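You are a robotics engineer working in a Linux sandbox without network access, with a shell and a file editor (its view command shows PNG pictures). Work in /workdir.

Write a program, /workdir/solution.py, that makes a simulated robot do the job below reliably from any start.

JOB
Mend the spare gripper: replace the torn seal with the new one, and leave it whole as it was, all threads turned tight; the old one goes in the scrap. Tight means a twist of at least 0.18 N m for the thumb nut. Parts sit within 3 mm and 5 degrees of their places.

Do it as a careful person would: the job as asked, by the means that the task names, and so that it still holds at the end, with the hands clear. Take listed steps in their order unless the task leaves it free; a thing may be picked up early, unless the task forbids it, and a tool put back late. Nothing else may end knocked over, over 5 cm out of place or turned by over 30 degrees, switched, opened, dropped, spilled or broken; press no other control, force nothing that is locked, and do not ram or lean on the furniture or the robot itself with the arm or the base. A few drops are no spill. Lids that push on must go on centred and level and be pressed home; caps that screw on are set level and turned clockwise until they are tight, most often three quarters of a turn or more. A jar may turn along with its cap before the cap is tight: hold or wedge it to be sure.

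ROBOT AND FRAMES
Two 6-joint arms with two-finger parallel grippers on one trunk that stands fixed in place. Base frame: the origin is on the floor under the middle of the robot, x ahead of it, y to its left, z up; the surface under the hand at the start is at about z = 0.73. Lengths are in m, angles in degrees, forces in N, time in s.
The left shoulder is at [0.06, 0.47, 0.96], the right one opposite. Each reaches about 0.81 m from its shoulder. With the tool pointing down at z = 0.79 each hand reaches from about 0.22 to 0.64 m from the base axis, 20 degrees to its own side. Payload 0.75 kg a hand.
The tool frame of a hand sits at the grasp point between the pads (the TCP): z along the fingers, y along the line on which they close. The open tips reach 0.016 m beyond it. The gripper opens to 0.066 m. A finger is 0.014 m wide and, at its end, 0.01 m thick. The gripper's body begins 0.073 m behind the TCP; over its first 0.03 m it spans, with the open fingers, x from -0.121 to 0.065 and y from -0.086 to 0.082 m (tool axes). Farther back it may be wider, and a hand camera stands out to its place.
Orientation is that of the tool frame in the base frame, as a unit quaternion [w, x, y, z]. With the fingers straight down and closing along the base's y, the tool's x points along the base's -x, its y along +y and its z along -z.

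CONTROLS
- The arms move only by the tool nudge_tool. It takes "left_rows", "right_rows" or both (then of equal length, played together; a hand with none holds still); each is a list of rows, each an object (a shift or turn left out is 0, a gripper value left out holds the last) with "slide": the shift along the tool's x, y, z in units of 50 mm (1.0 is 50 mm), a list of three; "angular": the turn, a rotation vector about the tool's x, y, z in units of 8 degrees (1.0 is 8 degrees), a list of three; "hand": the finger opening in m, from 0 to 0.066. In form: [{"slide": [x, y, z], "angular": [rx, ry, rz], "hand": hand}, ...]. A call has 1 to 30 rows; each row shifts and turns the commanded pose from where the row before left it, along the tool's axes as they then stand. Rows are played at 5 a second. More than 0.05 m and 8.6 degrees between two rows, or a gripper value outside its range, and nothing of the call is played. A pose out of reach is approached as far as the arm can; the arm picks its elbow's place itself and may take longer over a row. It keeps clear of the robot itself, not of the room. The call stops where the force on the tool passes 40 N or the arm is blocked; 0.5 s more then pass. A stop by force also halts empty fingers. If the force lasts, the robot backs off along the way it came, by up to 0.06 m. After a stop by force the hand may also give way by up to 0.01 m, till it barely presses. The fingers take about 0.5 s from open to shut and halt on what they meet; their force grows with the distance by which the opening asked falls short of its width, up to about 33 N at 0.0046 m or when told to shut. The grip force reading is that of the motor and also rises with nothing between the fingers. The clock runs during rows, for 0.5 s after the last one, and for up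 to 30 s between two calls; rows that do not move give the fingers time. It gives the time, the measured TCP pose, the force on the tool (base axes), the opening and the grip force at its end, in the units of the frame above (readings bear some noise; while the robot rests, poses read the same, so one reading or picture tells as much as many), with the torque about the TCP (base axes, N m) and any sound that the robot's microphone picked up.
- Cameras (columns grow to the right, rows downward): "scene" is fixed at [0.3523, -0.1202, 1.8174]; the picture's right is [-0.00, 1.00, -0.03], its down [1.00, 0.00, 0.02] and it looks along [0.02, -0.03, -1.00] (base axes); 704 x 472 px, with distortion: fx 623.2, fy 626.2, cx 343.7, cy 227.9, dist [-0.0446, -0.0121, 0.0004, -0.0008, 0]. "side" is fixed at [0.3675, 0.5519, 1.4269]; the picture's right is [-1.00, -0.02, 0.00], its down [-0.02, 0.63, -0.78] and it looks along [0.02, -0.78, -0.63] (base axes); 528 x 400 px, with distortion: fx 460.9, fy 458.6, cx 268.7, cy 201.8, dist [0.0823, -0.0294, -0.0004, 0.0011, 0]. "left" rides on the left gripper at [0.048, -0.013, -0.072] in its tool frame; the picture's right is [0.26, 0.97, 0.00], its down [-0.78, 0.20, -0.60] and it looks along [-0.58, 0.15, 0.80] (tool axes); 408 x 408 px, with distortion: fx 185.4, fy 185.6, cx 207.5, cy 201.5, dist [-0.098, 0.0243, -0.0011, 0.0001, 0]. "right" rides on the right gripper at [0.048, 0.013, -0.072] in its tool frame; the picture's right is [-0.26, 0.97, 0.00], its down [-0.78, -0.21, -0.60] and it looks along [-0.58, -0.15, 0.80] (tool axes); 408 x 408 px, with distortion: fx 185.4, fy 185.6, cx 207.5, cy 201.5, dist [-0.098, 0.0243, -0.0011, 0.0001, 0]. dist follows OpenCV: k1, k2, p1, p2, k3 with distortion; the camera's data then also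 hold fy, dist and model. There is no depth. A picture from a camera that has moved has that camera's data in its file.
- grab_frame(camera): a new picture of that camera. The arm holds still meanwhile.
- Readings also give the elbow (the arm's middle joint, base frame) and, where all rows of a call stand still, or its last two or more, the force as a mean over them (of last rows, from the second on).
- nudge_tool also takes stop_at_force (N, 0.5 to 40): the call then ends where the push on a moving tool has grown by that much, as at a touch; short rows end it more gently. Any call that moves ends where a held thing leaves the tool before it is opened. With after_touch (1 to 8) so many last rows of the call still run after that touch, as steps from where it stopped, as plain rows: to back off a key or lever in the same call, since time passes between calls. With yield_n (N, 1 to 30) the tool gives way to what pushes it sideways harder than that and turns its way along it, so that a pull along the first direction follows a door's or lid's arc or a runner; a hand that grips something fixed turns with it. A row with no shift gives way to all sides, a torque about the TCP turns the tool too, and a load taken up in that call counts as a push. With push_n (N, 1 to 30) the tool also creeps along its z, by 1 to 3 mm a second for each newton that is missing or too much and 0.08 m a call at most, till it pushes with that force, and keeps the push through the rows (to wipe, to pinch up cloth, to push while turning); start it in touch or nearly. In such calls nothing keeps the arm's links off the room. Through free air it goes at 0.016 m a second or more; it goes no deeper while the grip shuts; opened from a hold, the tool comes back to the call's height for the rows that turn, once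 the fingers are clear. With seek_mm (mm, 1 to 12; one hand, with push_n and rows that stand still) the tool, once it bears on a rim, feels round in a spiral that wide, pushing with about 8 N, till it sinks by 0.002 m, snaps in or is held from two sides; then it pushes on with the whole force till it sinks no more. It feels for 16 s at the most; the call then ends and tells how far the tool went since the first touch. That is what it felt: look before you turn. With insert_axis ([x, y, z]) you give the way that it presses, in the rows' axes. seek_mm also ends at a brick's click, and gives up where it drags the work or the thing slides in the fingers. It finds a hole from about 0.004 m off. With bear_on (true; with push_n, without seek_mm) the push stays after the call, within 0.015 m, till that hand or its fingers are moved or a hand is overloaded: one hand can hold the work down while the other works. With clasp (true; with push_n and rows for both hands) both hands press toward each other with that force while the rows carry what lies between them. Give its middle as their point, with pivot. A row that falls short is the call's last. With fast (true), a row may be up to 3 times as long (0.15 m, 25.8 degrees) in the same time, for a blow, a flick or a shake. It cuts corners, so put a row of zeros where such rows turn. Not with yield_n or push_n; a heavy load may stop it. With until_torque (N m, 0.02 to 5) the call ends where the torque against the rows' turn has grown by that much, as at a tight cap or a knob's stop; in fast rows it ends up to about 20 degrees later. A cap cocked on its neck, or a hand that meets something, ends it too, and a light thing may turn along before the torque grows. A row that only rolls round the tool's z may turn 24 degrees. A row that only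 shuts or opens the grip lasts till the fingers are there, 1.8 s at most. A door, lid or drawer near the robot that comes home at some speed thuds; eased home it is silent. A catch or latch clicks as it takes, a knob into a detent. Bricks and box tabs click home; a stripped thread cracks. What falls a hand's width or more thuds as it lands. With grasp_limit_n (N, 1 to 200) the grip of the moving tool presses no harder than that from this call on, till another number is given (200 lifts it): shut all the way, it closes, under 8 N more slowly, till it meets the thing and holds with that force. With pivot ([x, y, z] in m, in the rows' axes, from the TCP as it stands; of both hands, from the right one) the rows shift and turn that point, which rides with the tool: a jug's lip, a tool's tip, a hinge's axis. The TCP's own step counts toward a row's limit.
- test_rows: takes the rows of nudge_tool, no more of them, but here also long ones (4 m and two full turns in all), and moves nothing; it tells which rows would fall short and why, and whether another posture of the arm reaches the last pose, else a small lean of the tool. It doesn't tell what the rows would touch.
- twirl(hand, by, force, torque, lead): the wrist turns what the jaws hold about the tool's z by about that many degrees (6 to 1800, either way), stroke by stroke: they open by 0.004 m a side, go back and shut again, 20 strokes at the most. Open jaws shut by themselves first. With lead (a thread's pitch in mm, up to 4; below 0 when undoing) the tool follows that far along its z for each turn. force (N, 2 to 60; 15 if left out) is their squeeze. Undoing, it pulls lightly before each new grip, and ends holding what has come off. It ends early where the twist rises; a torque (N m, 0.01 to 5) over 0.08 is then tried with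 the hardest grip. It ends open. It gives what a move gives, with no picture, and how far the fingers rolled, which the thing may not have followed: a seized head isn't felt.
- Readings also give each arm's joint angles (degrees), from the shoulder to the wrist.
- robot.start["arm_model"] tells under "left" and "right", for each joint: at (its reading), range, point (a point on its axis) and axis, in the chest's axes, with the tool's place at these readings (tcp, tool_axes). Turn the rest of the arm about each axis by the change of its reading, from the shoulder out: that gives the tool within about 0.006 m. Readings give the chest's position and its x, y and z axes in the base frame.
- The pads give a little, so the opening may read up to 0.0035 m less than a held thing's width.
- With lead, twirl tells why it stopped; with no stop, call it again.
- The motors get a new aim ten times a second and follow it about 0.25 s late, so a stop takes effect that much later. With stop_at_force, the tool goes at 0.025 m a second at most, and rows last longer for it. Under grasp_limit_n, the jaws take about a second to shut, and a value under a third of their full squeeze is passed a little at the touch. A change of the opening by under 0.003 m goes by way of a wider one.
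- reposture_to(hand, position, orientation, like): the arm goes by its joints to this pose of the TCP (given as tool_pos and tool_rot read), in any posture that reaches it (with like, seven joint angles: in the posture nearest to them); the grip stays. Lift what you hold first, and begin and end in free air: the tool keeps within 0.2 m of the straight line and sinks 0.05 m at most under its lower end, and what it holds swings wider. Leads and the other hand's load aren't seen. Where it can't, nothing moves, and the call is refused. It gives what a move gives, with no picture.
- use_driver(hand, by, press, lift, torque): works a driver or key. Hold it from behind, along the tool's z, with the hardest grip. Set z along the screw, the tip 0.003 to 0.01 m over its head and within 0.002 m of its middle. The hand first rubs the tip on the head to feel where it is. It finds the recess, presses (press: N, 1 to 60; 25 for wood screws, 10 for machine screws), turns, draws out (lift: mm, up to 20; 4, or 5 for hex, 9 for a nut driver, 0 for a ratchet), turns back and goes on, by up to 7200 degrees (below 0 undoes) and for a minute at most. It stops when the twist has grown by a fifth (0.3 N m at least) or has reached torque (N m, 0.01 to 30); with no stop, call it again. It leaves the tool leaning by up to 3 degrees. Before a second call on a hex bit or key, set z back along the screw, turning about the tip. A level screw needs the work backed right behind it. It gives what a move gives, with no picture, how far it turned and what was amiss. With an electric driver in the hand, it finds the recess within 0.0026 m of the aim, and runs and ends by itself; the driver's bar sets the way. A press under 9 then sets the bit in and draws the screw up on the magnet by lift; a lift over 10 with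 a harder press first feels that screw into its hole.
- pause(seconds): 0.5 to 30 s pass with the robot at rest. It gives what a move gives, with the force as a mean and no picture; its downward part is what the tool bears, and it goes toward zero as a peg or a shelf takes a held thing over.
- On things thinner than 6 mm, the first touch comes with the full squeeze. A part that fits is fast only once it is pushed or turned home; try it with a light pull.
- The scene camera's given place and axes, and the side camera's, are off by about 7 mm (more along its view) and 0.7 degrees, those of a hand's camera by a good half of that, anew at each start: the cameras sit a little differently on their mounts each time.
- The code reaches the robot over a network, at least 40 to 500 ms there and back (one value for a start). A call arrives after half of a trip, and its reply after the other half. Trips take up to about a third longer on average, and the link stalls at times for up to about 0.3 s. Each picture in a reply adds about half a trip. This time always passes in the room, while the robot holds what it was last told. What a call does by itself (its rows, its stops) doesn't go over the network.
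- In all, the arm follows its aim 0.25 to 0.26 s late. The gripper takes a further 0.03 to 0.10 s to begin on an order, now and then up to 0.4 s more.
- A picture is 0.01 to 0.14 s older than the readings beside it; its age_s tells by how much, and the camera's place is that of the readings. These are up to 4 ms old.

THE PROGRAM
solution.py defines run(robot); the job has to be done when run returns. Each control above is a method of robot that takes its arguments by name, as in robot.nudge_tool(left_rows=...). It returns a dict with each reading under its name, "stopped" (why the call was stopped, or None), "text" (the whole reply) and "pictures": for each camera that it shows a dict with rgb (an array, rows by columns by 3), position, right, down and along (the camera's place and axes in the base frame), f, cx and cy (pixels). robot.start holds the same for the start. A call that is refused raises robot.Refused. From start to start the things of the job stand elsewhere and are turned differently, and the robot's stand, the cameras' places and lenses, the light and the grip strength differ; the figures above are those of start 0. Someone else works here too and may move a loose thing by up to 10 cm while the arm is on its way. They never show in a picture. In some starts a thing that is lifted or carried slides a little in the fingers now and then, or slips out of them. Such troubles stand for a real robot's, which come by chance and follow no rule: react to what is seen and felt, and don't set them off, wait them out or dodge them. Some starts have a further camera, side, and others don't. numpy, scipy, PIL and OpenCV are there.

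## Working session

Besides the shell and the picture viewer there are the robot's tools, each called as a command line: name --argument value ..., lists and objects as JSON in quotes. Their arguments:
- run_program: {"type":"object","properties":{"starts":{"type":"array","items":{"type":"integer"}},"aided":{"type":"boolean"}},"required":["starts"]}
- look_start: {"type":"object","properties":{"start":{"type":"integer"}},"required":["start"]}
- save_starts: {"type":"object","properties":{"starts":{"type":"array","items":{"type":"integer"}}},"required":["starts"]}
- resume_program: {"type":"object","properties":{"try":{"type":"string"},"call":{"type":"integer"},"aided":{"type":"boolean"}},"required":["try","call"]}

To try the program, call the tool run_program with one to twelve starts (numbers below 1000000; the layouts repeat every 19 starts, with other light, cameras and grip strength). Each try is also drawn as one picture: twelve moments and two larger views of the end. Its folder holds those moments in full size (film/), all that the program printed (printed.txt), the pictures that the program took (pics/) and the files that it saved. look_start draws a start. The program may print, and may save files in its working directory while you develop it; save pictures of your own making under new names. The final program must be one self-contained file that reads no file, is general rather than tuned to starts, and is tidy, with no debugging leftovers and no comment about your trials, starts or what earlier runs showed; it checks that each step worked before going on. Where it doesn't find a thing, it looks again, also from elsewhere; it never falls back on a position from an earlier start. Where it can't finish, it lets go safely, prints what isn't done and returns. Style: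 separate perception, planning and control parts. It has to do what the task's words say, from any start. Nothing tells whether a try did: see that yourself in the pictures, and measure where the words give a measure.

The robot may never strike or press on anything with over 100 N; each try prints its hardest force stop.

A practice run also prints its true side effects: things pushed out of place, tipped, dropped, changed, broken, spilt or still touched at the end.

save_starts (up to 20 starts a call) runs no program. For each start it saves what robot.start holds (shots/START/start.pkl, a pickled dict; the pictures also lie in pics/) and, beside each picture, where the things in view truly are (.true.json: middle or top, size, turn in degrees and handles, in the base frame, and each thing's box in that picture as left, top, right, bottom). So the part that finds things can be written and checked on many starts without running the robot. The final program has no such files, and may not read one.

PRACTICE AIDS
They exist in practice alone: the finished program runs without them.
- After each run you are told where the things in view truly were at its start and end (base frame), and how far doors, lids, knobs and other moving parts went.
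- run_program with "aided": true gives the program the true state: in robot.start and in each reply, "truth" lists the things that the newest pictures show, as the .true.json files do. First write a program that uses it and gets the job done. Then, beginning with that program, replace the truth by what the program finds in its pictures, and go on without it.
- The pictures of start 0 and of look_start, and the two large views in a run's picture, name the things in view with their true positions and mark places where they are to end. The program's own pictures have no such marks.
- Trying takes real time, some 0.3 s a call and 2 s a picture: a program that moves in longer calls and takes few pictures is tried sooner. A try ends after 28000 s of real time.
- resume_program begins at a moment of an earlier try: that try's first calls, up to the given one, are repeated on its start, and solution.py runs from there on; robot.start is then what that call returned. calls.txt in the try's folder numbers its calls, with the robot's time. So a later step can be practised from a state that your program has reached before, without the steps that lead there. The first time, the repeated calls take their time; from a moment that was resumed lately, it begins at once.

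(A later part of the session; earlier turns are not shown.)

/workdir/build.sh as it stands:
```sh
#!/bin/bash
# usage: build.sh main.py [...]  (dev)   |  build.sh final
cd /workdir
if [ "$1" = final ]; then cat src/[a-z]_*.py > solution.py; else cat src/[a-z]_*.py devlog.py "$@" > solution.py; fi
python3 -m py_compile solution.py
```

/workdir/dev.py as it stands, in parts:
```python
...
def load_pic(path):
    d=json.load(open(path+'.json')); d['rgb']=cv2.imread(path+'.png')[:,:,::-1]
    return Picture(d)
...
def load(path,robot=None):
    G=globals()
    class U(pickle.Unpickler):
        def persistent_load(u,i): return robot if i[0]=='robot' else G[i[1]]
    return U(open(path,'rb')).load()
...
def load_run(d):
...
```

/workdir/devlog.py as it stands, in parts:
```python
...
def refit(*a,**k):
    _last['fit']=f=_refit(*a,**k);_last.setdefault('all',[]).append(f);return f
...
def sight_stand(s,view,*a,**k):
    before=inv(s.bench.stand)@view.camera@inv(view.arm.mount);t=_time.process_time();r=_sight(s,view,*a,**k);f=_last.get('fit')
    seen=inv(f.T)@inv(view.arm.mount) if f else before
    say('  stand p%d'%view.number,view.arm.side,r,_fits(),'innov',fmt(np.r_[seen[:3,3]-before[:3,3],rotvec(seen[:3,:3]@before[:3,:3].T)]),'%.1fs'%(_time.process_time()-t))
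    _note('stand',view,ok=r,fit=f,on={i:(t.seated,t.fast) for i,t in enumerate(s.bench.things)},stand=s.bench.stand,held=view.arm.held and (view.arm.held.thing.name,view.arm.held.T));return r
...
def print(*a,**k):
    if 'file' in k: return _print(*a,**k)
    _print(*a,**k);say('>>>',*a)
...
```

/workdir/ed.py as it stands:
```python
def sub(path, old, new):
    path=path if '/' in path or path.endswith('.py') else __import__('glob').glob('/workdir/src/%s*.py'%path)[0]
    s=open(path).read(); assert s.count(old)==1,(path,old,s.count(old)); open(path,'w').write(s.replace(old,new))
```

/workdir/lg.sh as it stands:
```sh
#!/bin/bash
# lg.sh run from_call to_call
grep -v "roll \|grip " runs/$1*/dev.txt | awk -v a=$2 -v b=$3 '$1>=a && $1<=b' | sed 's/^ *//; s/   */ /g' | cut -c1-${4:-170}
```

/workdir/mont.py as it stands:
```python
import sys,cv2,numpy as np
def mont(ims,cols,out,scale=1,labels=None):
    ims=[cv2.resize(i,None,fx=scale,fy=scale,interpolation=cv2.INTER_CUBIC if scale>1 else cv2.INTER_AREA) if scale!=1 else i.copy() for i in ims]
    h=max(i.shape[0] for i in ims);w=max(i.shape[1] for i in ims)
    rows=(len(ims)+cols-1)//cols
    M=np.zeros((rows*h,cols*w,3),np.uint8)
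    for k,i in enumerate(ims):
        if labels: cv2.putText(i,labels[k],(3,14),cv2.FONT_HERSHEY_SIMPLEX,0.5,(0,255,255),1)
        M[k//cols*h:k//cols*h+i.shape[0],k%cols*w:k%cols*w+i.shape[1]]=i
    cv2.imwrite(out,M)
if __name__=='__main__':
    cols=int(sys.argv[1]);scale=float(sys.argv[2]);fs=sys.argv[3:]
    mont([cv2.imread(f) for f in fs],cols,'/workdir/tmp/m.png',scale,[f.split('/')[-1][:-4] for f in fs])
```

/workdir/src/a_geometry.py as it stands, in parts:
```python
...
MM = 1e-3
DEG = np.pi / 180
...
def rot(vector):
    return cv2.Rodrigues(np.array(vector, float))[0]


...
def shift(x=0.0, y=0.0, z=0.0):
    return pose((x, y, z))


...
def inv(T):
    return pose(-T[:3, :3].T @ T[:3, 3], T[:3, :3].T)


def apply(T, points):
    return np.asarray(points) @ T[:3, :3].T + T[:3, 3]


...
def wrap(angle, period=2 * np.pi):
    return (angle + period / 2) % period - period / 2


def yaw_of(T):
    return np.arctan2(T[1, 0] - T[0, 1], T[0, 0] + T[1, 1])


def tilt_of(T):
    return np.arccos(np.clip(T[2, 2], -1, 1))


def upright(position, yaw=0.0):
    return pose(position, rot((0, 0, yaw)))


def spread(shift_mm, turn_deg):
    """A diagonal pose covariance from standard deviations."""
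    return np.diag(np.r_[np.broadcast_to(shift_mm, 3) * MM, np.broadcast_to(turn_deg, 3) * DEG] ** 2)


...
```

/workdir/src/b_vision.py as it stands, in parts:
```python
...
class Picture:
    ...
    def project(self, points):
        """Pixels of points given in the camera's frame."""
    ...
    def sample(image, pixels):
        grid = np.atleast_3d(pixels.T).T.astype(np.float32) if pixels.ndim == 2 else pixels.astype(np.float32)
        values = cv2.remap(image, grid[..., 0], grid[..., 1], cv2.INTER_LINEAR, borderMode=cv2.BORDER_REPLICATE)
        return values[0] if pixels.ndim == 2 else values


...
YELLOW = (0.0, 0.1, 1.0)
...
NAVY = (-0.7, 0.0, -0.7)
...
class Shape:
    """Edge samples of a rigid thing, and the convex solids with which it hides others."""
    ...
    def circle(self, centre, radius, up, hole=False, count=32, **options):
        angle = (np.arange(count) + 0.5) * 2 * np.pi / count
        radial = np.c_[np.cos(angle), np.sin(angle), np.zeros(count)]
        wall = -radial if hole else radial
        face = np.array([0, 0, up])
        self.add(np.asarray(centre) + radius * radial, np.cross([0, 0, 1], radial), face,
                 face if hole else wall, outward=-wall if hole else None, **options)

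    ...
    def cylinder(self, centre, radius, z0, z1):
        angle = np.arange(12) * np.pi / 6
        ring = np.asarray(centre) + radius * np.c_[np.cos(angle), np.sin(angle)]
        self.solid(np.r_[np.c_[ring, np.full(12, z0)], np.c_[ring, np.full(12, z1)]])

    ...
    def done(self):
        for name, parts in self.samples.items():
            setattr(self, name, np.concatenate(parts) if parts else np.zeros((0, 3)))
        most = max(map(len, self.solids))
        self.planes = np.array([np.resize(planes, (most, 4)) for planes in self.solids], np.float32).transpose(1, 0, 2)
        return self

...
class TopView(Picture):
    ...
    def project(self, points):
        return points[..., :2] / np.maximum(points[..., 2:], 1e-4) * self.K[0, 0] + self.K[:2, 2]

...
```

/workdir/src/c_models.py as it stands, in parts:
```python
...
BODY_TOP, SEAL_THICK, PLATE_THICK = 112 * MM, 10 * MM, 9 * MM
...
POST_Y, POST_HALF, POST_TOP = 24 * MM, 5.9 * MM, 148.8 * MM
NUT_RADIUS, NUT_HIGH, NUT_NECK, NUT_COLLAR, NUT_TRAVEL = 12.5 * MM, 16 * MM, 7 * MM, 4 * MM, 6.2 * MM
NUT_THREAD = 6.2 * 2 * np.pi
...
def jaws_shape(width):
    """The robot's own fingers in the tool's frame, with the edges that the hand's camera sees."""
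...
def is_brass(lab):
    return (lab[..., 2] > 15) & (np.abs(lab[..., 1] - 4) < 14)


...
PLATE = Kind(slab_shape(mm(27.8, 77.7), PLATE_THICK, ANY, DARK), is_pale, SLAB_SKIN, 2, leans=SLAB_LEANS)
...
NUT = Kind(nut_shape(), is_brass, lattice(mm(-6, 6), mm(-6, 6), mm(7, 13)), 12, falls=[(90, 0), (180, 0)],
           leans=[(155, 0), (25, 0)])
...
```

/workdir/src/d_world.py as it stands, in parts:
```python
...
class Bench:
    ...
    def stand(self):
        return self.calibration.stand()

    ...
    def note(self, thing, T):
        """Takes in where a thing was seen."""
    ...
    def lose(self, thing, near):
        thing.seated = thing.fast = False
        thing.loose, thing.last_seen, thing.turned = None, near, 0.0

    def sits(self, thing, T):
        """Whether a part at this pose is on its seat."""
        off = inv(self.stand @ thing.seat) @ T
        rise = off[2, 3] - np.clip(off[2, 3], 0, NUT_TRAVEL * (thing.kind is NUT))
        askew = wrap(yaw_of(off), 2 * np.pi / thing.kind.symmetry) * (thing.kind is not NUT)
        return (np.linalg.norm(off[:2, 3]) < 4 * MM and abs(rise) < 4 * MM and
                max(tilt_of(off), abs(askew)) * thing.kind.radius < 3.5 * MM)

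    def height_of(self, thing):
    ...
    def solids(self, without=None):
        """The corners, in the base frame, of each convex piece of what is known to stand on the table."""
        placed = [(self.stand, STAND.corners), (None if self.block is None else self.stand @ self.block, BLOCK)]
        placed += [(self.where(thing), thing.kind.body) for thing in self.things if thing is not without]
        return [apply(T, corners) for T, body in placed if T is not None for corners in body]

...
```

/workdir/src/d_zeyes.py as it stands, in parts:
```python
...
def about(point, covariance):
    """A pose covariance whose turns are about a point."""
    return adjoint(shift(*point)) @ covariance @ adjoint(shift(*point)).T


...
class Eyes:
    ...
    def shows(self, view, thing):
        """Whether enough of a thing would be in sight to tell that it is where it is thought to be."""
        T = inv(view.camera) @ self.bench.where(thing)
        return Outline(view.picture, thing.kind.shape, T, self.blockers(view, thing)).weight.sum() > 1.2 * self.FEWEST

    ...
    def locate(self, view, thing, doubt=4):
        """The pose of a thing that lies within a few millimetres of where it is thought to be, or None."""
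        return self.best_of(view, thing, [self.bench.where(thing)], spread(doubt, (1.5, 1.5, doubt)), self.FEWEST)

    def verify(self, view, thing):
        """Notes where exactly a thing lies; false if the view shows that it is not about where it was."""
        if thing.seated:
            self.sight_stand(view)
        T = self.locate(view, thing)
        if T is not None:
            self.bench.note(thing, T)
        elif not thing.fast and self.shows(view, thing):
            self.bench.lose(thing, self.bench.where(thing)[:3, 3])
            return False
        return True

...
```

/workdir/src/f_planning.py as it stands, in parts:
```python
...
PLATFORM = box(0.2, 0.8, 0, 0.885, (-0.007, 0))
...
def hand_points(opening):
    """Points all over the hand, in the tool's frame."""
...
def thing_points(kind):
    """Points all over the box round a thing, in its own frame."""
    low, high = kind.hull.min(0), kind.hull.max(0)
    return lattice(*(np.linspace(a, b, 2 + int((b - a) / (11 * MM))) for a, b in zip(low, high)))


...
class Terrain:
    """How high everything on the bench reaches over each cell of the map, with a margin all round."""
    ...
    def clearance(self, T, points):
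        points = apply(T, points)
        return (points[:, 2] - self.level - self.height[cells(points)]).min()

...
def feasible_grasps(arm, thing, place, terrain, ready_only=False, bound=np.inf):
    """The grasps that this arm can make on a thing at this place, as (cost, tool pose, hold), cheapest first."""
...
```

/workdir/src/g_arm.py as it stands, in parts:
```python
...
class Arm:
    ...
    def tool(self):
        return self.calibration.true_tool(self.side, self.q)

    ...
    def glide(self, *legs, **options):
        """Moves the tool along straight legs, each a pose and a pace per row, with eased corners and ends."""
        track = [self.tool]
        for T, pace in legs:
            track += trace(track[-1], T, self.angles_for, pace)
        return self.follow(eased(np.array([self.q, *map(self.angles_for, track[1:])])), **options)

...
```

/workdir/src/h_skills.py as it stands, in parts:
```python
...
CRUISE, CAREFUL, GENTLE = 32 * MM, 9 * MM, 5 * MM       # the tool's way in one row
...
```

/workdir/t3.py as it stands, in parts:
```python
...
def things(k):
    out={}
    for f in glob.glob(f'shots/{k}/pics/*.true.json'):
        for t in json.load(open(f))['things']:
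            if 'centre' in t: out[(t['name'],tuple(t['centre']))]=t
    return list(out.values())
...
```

View /workdir/tmp/m.png

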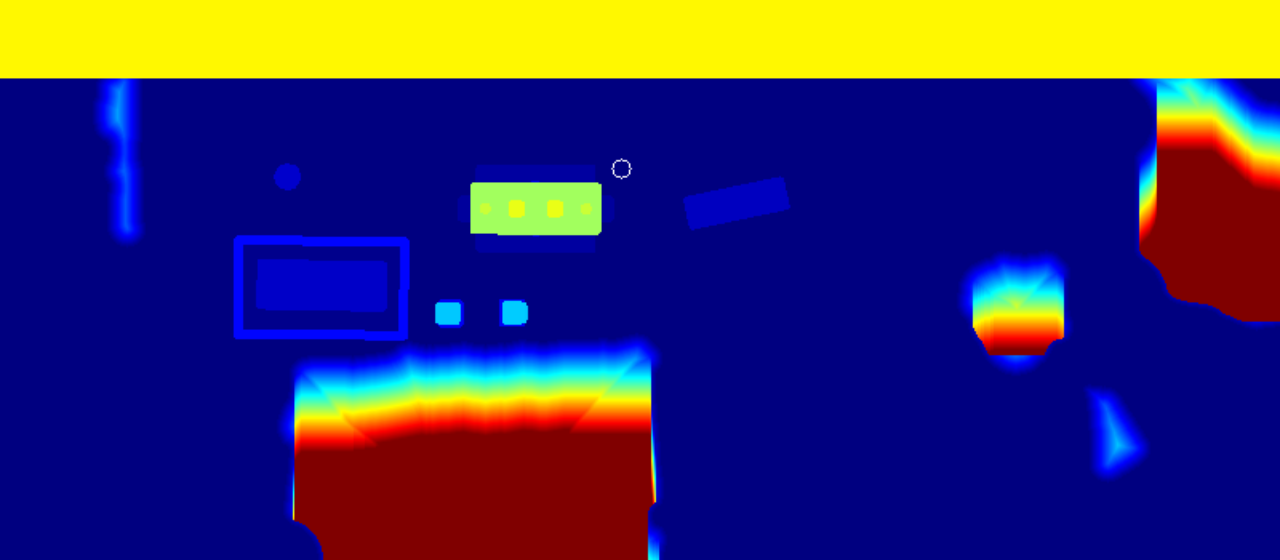

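```bash
cd /workdir; cat > t10.py <<'E'
from dev import *
import sys
def nut2(r,hole,high=16):
    shape = Shape()
    for height, up in ((high*MM, 1), (NUT_COLLAR, -1)):
        shape.circle((0, 0, height), r*MM, up, look=YELLOW, only="outline")
    for height, up in ((high*MM, 1), (0, -1)):
        shape.circle((0, 0, height), hole * MM, up, hole=True, look=NAVY, count=12)
    shape.circle((0, 0, 0), NUT_NECK, -1, count=20)
    shape.cylinder((0, 0), r*MM, NUT_COLLAR, high*MM)
    shape.cylinder((0, 0), NUT_NECK, 0, NUT_COLLAR)
    return shape.done()
cases=[]
for d in sorted(glob.glob('runs/021_start*'))+['runs/019_start7']:
    if not os.path.exists(d+'/log.pkl'): continue
    try: log=load_run(d)
    except Exception as e: print(d,e);continue
    files=[list(r['pictures'].values())[0]['file'] for n,k,r in log if n=='grab_frame']
    truth=[r.get('truth') for n,k,r in log if n=='grab_frame']
    for name,kw,r in log:
        if name=='locate' and kw['name']=='thumb nut' and kw['T'] is not None:
            c=apply(kw['T'],NUT.middle)
            ts=[t for t in truth[kw['pic']-1] if t['name']=='thumb nut']
            t=min(ts,key=lambda t:np.linalg.norm(c-t['centre']))
            cases.append((load_pic(files[kw['pic']-1]),kw,t))
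print(len(cases))
for r,h in ((12.5,3.1),(12.2,3.1),(12.0,3.1),(12.2,2.8)):
    s=nut2(r,h);e=[]
    for pic,kw,t in cases:
        f=refit(pic,s,inv(kw['camera'])@kw['T'],about(NUT.middle,spread(6,(1.5,1.5,4))),[(jaws_shape(kw['width']),inv(kw['mount']),1.5*MM)],3)
        T=kw['camera']@f.T
        e.append(((apply(T,NUT.middle)[2]-t['centre'][2])/MM,t['centre'][2]>.8,f.match))
    e=np.array(e);hi=e[:,1]>0
    print(r,h,'high %.1f %.1f low %.1f %.1f'%(e[hi,0].mean(),e[hi,0].std(),e[~hi,0].mean(),e[~hi,0].std()),e[:,2].mean())
log=load_run('runs/021_start0');files=[list(r['pictures'].values())[0]['file'] for n,k,r in log if n=='grab_frame']
for name,kw,r in log:
    if name=='locate' and kw['pic']==38:
        pic=load_pic(files[37]);px=pic.project(apply(inv(kw['camera'])@kw['prior'],NUT.skin));print(pic.sample(pic.lab,px),pic.sample(pic.rgb,px))
class R: Refused=Exception
n,job=load('runs/021_start12/ck_08.pkl',R())
print(job.arms[0].linkage.limits/DEG, job.arms[0].linkage.hand,job.arms[0].linkage.upper,job.arms[0].linkage.fore,job.arms[0].linkage.shoulder)
E
python3 t10.py; ./lg.sh 021_start8 305 312 200;  ./lg.sh 021_start10 268 275 200
```

```text
runs/019_start7 ('runs/019_start7/pics/187_right', 'left')
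35
12.5 3.1 high -3.8 2.5 low -2.0 2.7 0.9154032014497131
12.2 3.1 high -1.0 2.3 low 0.6 2.6 0.9140893989731199
12.0 3.1 high 0.8 2.3 low 2.4 2.5 0.9141045001510119
12.2 2.8 high -0.7 2.5 low 0.8 2.9 0.912141347025068
[[ 98.57  -9.01  28.66]
 [ 98.61  -8.98  28.41]
 [ 99.27  -2.35   8.01]
 [ 99.28  -2.08   7.26]
 [ 97.51 -15.68  58.17]
 [ 97.68 -15.77  57.36]
 [ 98.1  -12.78  43.26]
 [ 98.14 -12.29  41.27]] [[255 255 203]
 [255 255 203]
 [255 254 247]
 [255 254 248]
 [255 254 137]
 [255 255 139]
 [255 255 171]
 [255 255 175]]
[[-175.    175.  ]
 [ -92.79   81.21]
 [  -9.21  166.79]
 [-175.    175.  ]
 [-105.04  125.96]
 [-175.    175.  ]] 0.19982127013909204 0.3058821178166518 0.2999896998231773 [ 0.06 -0.47  0.96]
305 797 sink 5.6 tool (406.7 -192.7 156.5 yaw 150 lean 0) part (407.8 -192.9 138.7 yaw -120 tilt 0) F [-2. -0.8 -0.4] w 24.5
306 803 stir 2.8 tool (406.6 -192.2 154.1 yaw 150 lean 1) part (407.6 -192.5 136.2 yaw -120 tilt 1) F [ 0.2 0.4 -1.2] w 24.4
306 803 let go (407.6 -192.5 136.2 yaw -120 tilt 1) F [ 0.2 0.4 -1.2]
309 807 stand p38 right True m0.80/n324 innov [-0.3 -0.3 0.2 | 0.0 -0.0 0.1] 0.1s
309 807 locate p38 thumb nut None m0.82/n44 expected (408.5 -193.0 135.7 yaw -0 tilt 0) true-bel [5.47 0.04 1.32] tilt 0
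309 807 >>> trying again: the thumb nut is not where it was
310 814 went right (408.1 -191.9 199.7 yaw 0 lean 0) miss [-0.4 1.13 1.25] F [ 2.9 2.6 -0.1]
311 814 search p39 thumb nut (False,) (411.4 -193.8 131.5 yaw 0 tilt 0) m1.00/n44 m1.00/n44 m1.00/n32 true-bel [2.56 0.83 5.47] tilt 0 2.0s
311 814 plan right final cost 0.03 from (408.5 -193.0 135.7 yaw -0 tilt 0) tool (408.5 -193.0 152.2 yaw -90 lean 0) to (408.5 -193.0 135.7 yaw -0 tilt 0) tool (408.5 -193.0 152.2 yaw -90 lean 0) 0.0s
312 821 went right (408.2 -193.4 197.7 yaw -90 lean 0) miss [-0.34 -0.35 -0.03] F [ 1.1 0.8 -0.2]
270 674 stand p31 right True m0.76/n596 innov [-0.7 -0.9 -0.6 | -0.3 0.6 0.2] 0.2s
270 674 locate p31 thumb nut (360.0 -66.9 128.7 yaw 0 tilt 0) m0.73/n44 [-0.8 0.5 -2.1 | 0.0 0.0 0.7] true-bel [ 3.97 -0.05 2.31] tilt 0
270 674 CHECKPOINT 09
270 674 BRING thumb nut seat
270 674 plan right final cost 0.07 from (337.7 -439.6 -0.2 yaw -0 tilt 0) tool (337.7 -439.6 16.3 yaw 90 lean 0) to (359.4 -193.5 137.0 yaw -151 tilt 0) tool (359.4 -193.5 153.5 yaw 119 lean 0) 0.1s
271 680 went right (345.2 -439.6 61.6 yaw 91 lean 0) miss [ 7.45 0.09 -0.15] F [ 0.8 -0.5 -0.4]
272 680 locate p32 thumb nut None m0.80/n44 expected (337.7 -439.6 -0.4 yaw -0 tilt 0) true-bel [ 7.27 -0.35 0.39] tilt 0
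272 680 >>> trying again: the thumb nut is not where it was
273 685 went right (338.1 -439.4 200.2 yaw 0 lean 0) miss [0.4 0.2 0.35] F [ 0.2 0.3 -0.7]
274 685 search p33 thumb nut (False,) (341.8 -439.6 -8.6 yaw 0 tilt 0) m1.00/n44 m0.69/n64 m0.43/n26 true-bel [ 3.17 -0.36 8.64] tilt 0 1.9s
274 685 plan right final cost 0.06 from (341.8 -439.6 -0.2 yaw 0 tilt 0) tool (341.8 -439.6 16.3 yaw -0 lean 0) to (359.4 -193.5 137.0 yaw 119 tilt 0) tool (359.4 -193.5 153.5 yaw 29 lean 0) 0.1s
275 690 went right (343.2 -439.6 63.6 yaw -0 lean 0) miss [1.33 0.01 1.81] F [-0.3 0.6 -0.5]
```

```bash
cd /workdir; cat > e1.py <<'E'
from ed import sub
sub('c_models','NUT_RADIUS, NUT_HIGH, NUT_NECK, NUT_COLLAR, NUT_TRAVEL = 12.5 * MM,','NUT_RADIUS, NUT_HIGH, NUT_NECK, NUT_COLLAR, NUT_TRAVEL = 12.15 * MM,')
sub('c_models','''    return (lab[..., 2] > 15) & (np.abs(lab[..., 1] - 4) < 14)
''','''    """Brass, also where a highlight bleaches it."""
    return ((lab[..., 2] > 15) & (np.abs(lab[..., 1] - 4) < 14)) | ((lab[..., 0] > 92) & (lab[..., 2] > 3))
''')
sub('d_zeyes','''            self.sight_stand(view)
        T = self.locate(view, thing)
        if T is not None:
            self.bench.note(thing, T)
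        elif not thing.fast and self.shows(view, thing):
''','''            self.sight_stand(view)
        if thing.fast:
            return True
        T = self.locate(view, thing)
        if T is not None:
            self.bench.note(thing, T)
        elif self.shows(view, thing):
''')
sub('d_world','''        rise = off[2, 3] - np.clip(off[2, 3], 0, NUT_TRAVEL * (thing.kind is NUT))
        askew = wrap(yaw_of(off), 2 * np.pi / thing.kind.symmetry) * (thing.kind is not NUT)
        return (np.linalg.norm(off[:2, 3]) < 4 * MM and abs(rise) < 4 * MM and
                max(tilt_of(off), abs(askew)) * thing.kind.radius < 3.5 * MM)
''','''        askew = wrap(yaw_of(off), 2 * np.pi / thing.kind.symmetry) * (thing.kind is not NUT)
        return (np.linalg.norm(off[:2, 3]) < 4 * MM and abs(off[2, 3]) < (16 if thing.kind is NUT else 4) * MM and
                max(tilt_of(off), abs(askew)) * thing.kind.radius < 3.5 * MM)
''')
E
python3 e1.py; cat > t11.py <<'E'
"""coverage of grasps for things dropped near the stand"""
from dev import *
import sys,time
from multiprocessing import Pool
class R: Refused=Exception
def collides(b,thing,T):
    pts=apply(T,thing_points(thing.kind))
    if thing.kind is NUT: pts=apply(T,thing.kind.hull)
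    for c in b.solids(thing)+[PLATFORM]:
        eq=ConvexHull(c).equations
        if ((pts@eq[:,:3].T+eq[:,3]).max(1)<-.2*MM).any(): return True
    return False
def case(a):
    run,ck,idx,rest,xy,yaw=a
    n,job=_jobs.get((run,ck)) or _jobs.setdefault((run,ck),load('runs/%s/ck_%02d.pkl'%(run,ck),R()))
    b=job.bench;thing=b.things[idx];b.lose(thing,None)
    T=b.stand@upright((*xy,0),yaw)@thing.kind.rests[rest]
    if collides(b,thing,T):
        T=shift(z=5.5*MM)@T
        if collides(b,thing,T): return -1
    ter=_ter.get((run,ck,idx)) or _ter.setdefault((run,ck,idx),Terrain(b,thing))
    return int(any(any(feasible_grasps(arm,thing,T,ter)) for arm in job.arms))
_jobs={};_ter={}
runs=sys.argv[1].split(',');names=sys.argv[2].split(',')
SET={'nut':(8,2,0),'nutside':(8,2,1),'nutflip':(8,2,2),'fing1':(11,1,1),'fing3':(11,1,3),'fing4':(11,1,4),'plate':(7,4,0),'seal':(6,6,0)}
xs=np.arange(-.13,.131,.013);ys=np.arange(-.17,.171,.017);rows=[]
rng=np.random.default_rng(0)
with Pool(os.cpu_count()) as p:
  for run in runs:
    ims=[]
    for nm in names:
        ck,idx,rest=SET[nm];t=time.time()
        if not os.path.exists('runs/%s/ck_%02d.pkl'%(run,ck)): ck=8
        r=np.array(p.map(case,[(run,ck,idx,rest,(x,y),rng.uniform(0,6.28)) for x in xs for y in ys],7)).reshape(len(xs),len(ys))
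        near=(np.abs(xs)[:,None]<.095)&(np.abs(ys)[None]<.14)&(r>=0)
        print(run,nm,'all %.2f near %.2f'%(r[r>=0].mean(),r[near].mean()),'%.0fs'%(time.time()-t))
        im=cv2.resize(np.uint8([[90,90,90],[0,0,220],[0,180,0]])[r+1],(17*len(ys)*2//3,13*len(xs)*2//3),interpolation=cv2.INTER_NEAREST)
        h,w=im.shape[:2];cv2.rectangle(im,(w//2-52,h//2-18),(w//2+52,h//2+18),(255,255,255),1);cv2.putText(im,nm,(2,12),0,.45,(255,255,255));ims.append(np.pad(im,((2,2),(2,2),(0,0))))
    rows.append(np.hstack(ims))
cv2.imwrite('tmp/m.png',np.vstack(rows))
E
nproc; OMP_NUM_THREADS=1 python3 t11.py 021_start10,021_start8 nut,nutside,fing1,fing3,plate
```

```text
2
021_start10 nut all 0.33 near 0.26 18s
021_start10 nutside all 0.05 near 0.02 7s
021_start10 fing1 all 0.02 near 0.01 4s
021_start10 fing3 all 0.06 near 0.06 4s
021_start10 plate all 0.25 near 0.22 15s
021_start8 nut all 0.20 near 0.13 16s
021_start8 nutside all 0.05 near 0.05 7s
021_start8 fing1 all 0.03 near 0.02 3s
021_start8 fing3 all 0.07 near 0.04 4s
021_start8 plate all 0.34 near 0.37 12s
```

View /workdir/tmp/m.png

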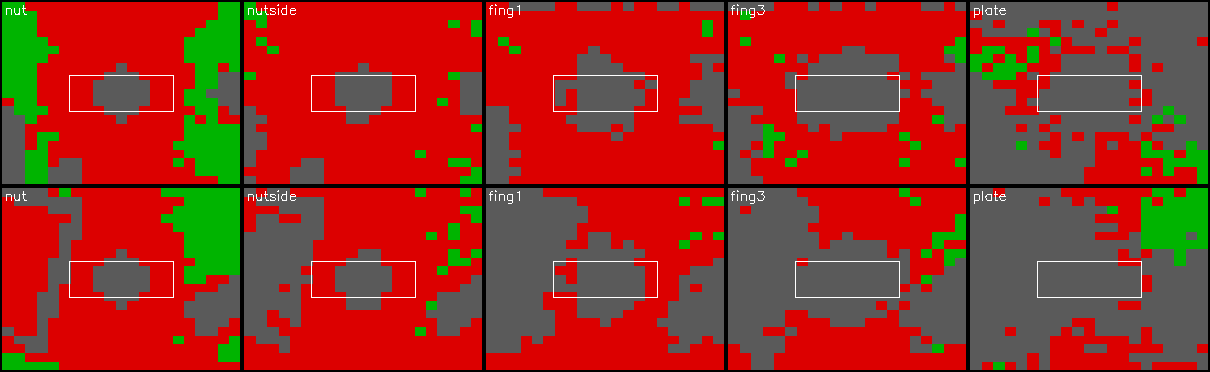

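```bash
cd /workdir; cat > e2.py <<'E'
from ed import sub
sub('f_planning','''def route(arm, goal''','''def way_out(arm, bench):
    """The shortest level shift that brings a held thing out from under the spare gripper's body, or None."""
    points = apply(inv(bench.stand) @ arm.tool @ arm.held.T, thing_points(arm.held.thing.kind))
    points = points[points[:, 2] < BODY_TOP - 10 * MM]
    if not len(points):
        return None
    outward = np.arctan2(*points.mean(0)[1::-1])
    terrain, hand = Terrain(bench), hand_points(arm.width)
    for distance in np.arange(0, 0.1, 3 * MM):
        for angle in outward + np.array([0, 20, -20, 40, -40, 60, -60]) * DEG:
            away = distance * rot((0, 0, angle))[:, 0]
            if np.all(np.abs(points + away)[:, :2] < PLATE.hull.max(0)[:2] + 9 * MM, 1).any():
                continue
            move = shift(*bench.stand[:3, :3] @ away)
            if not distance or terrain.clearance(shift(z=6 * MM) @ move @ arm.tool, hand) > -3 * MM:
                return move if distance else None
    return None


def route(arm, goal''')
sub('h_skills','''        self.bench.lose(thing, arm.tool[:3, 3])

    def let_go''','''        self.bench.lose(thing, arm.tool[:3, 3])
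        move = way_out(arm, self.bench)
        if move is not None:
            raised = shift(z=7 * MM) @ arm.tool
            arm.glide((raised, GENTLE), (move @ raised, GENTLE), free=False)

    def let_go''')
E
python3 e2.py; ./build.sh; ls runs/021_start12/film | head -20
```

```text
00_0s.png
01_35s.png
02_68s.png
03_98s.png
04_129s.png
05_168s.png
06_203s.png
07_257s.png
08_322s.png
09_406s.png
10_483s.png
11_586s.png
```

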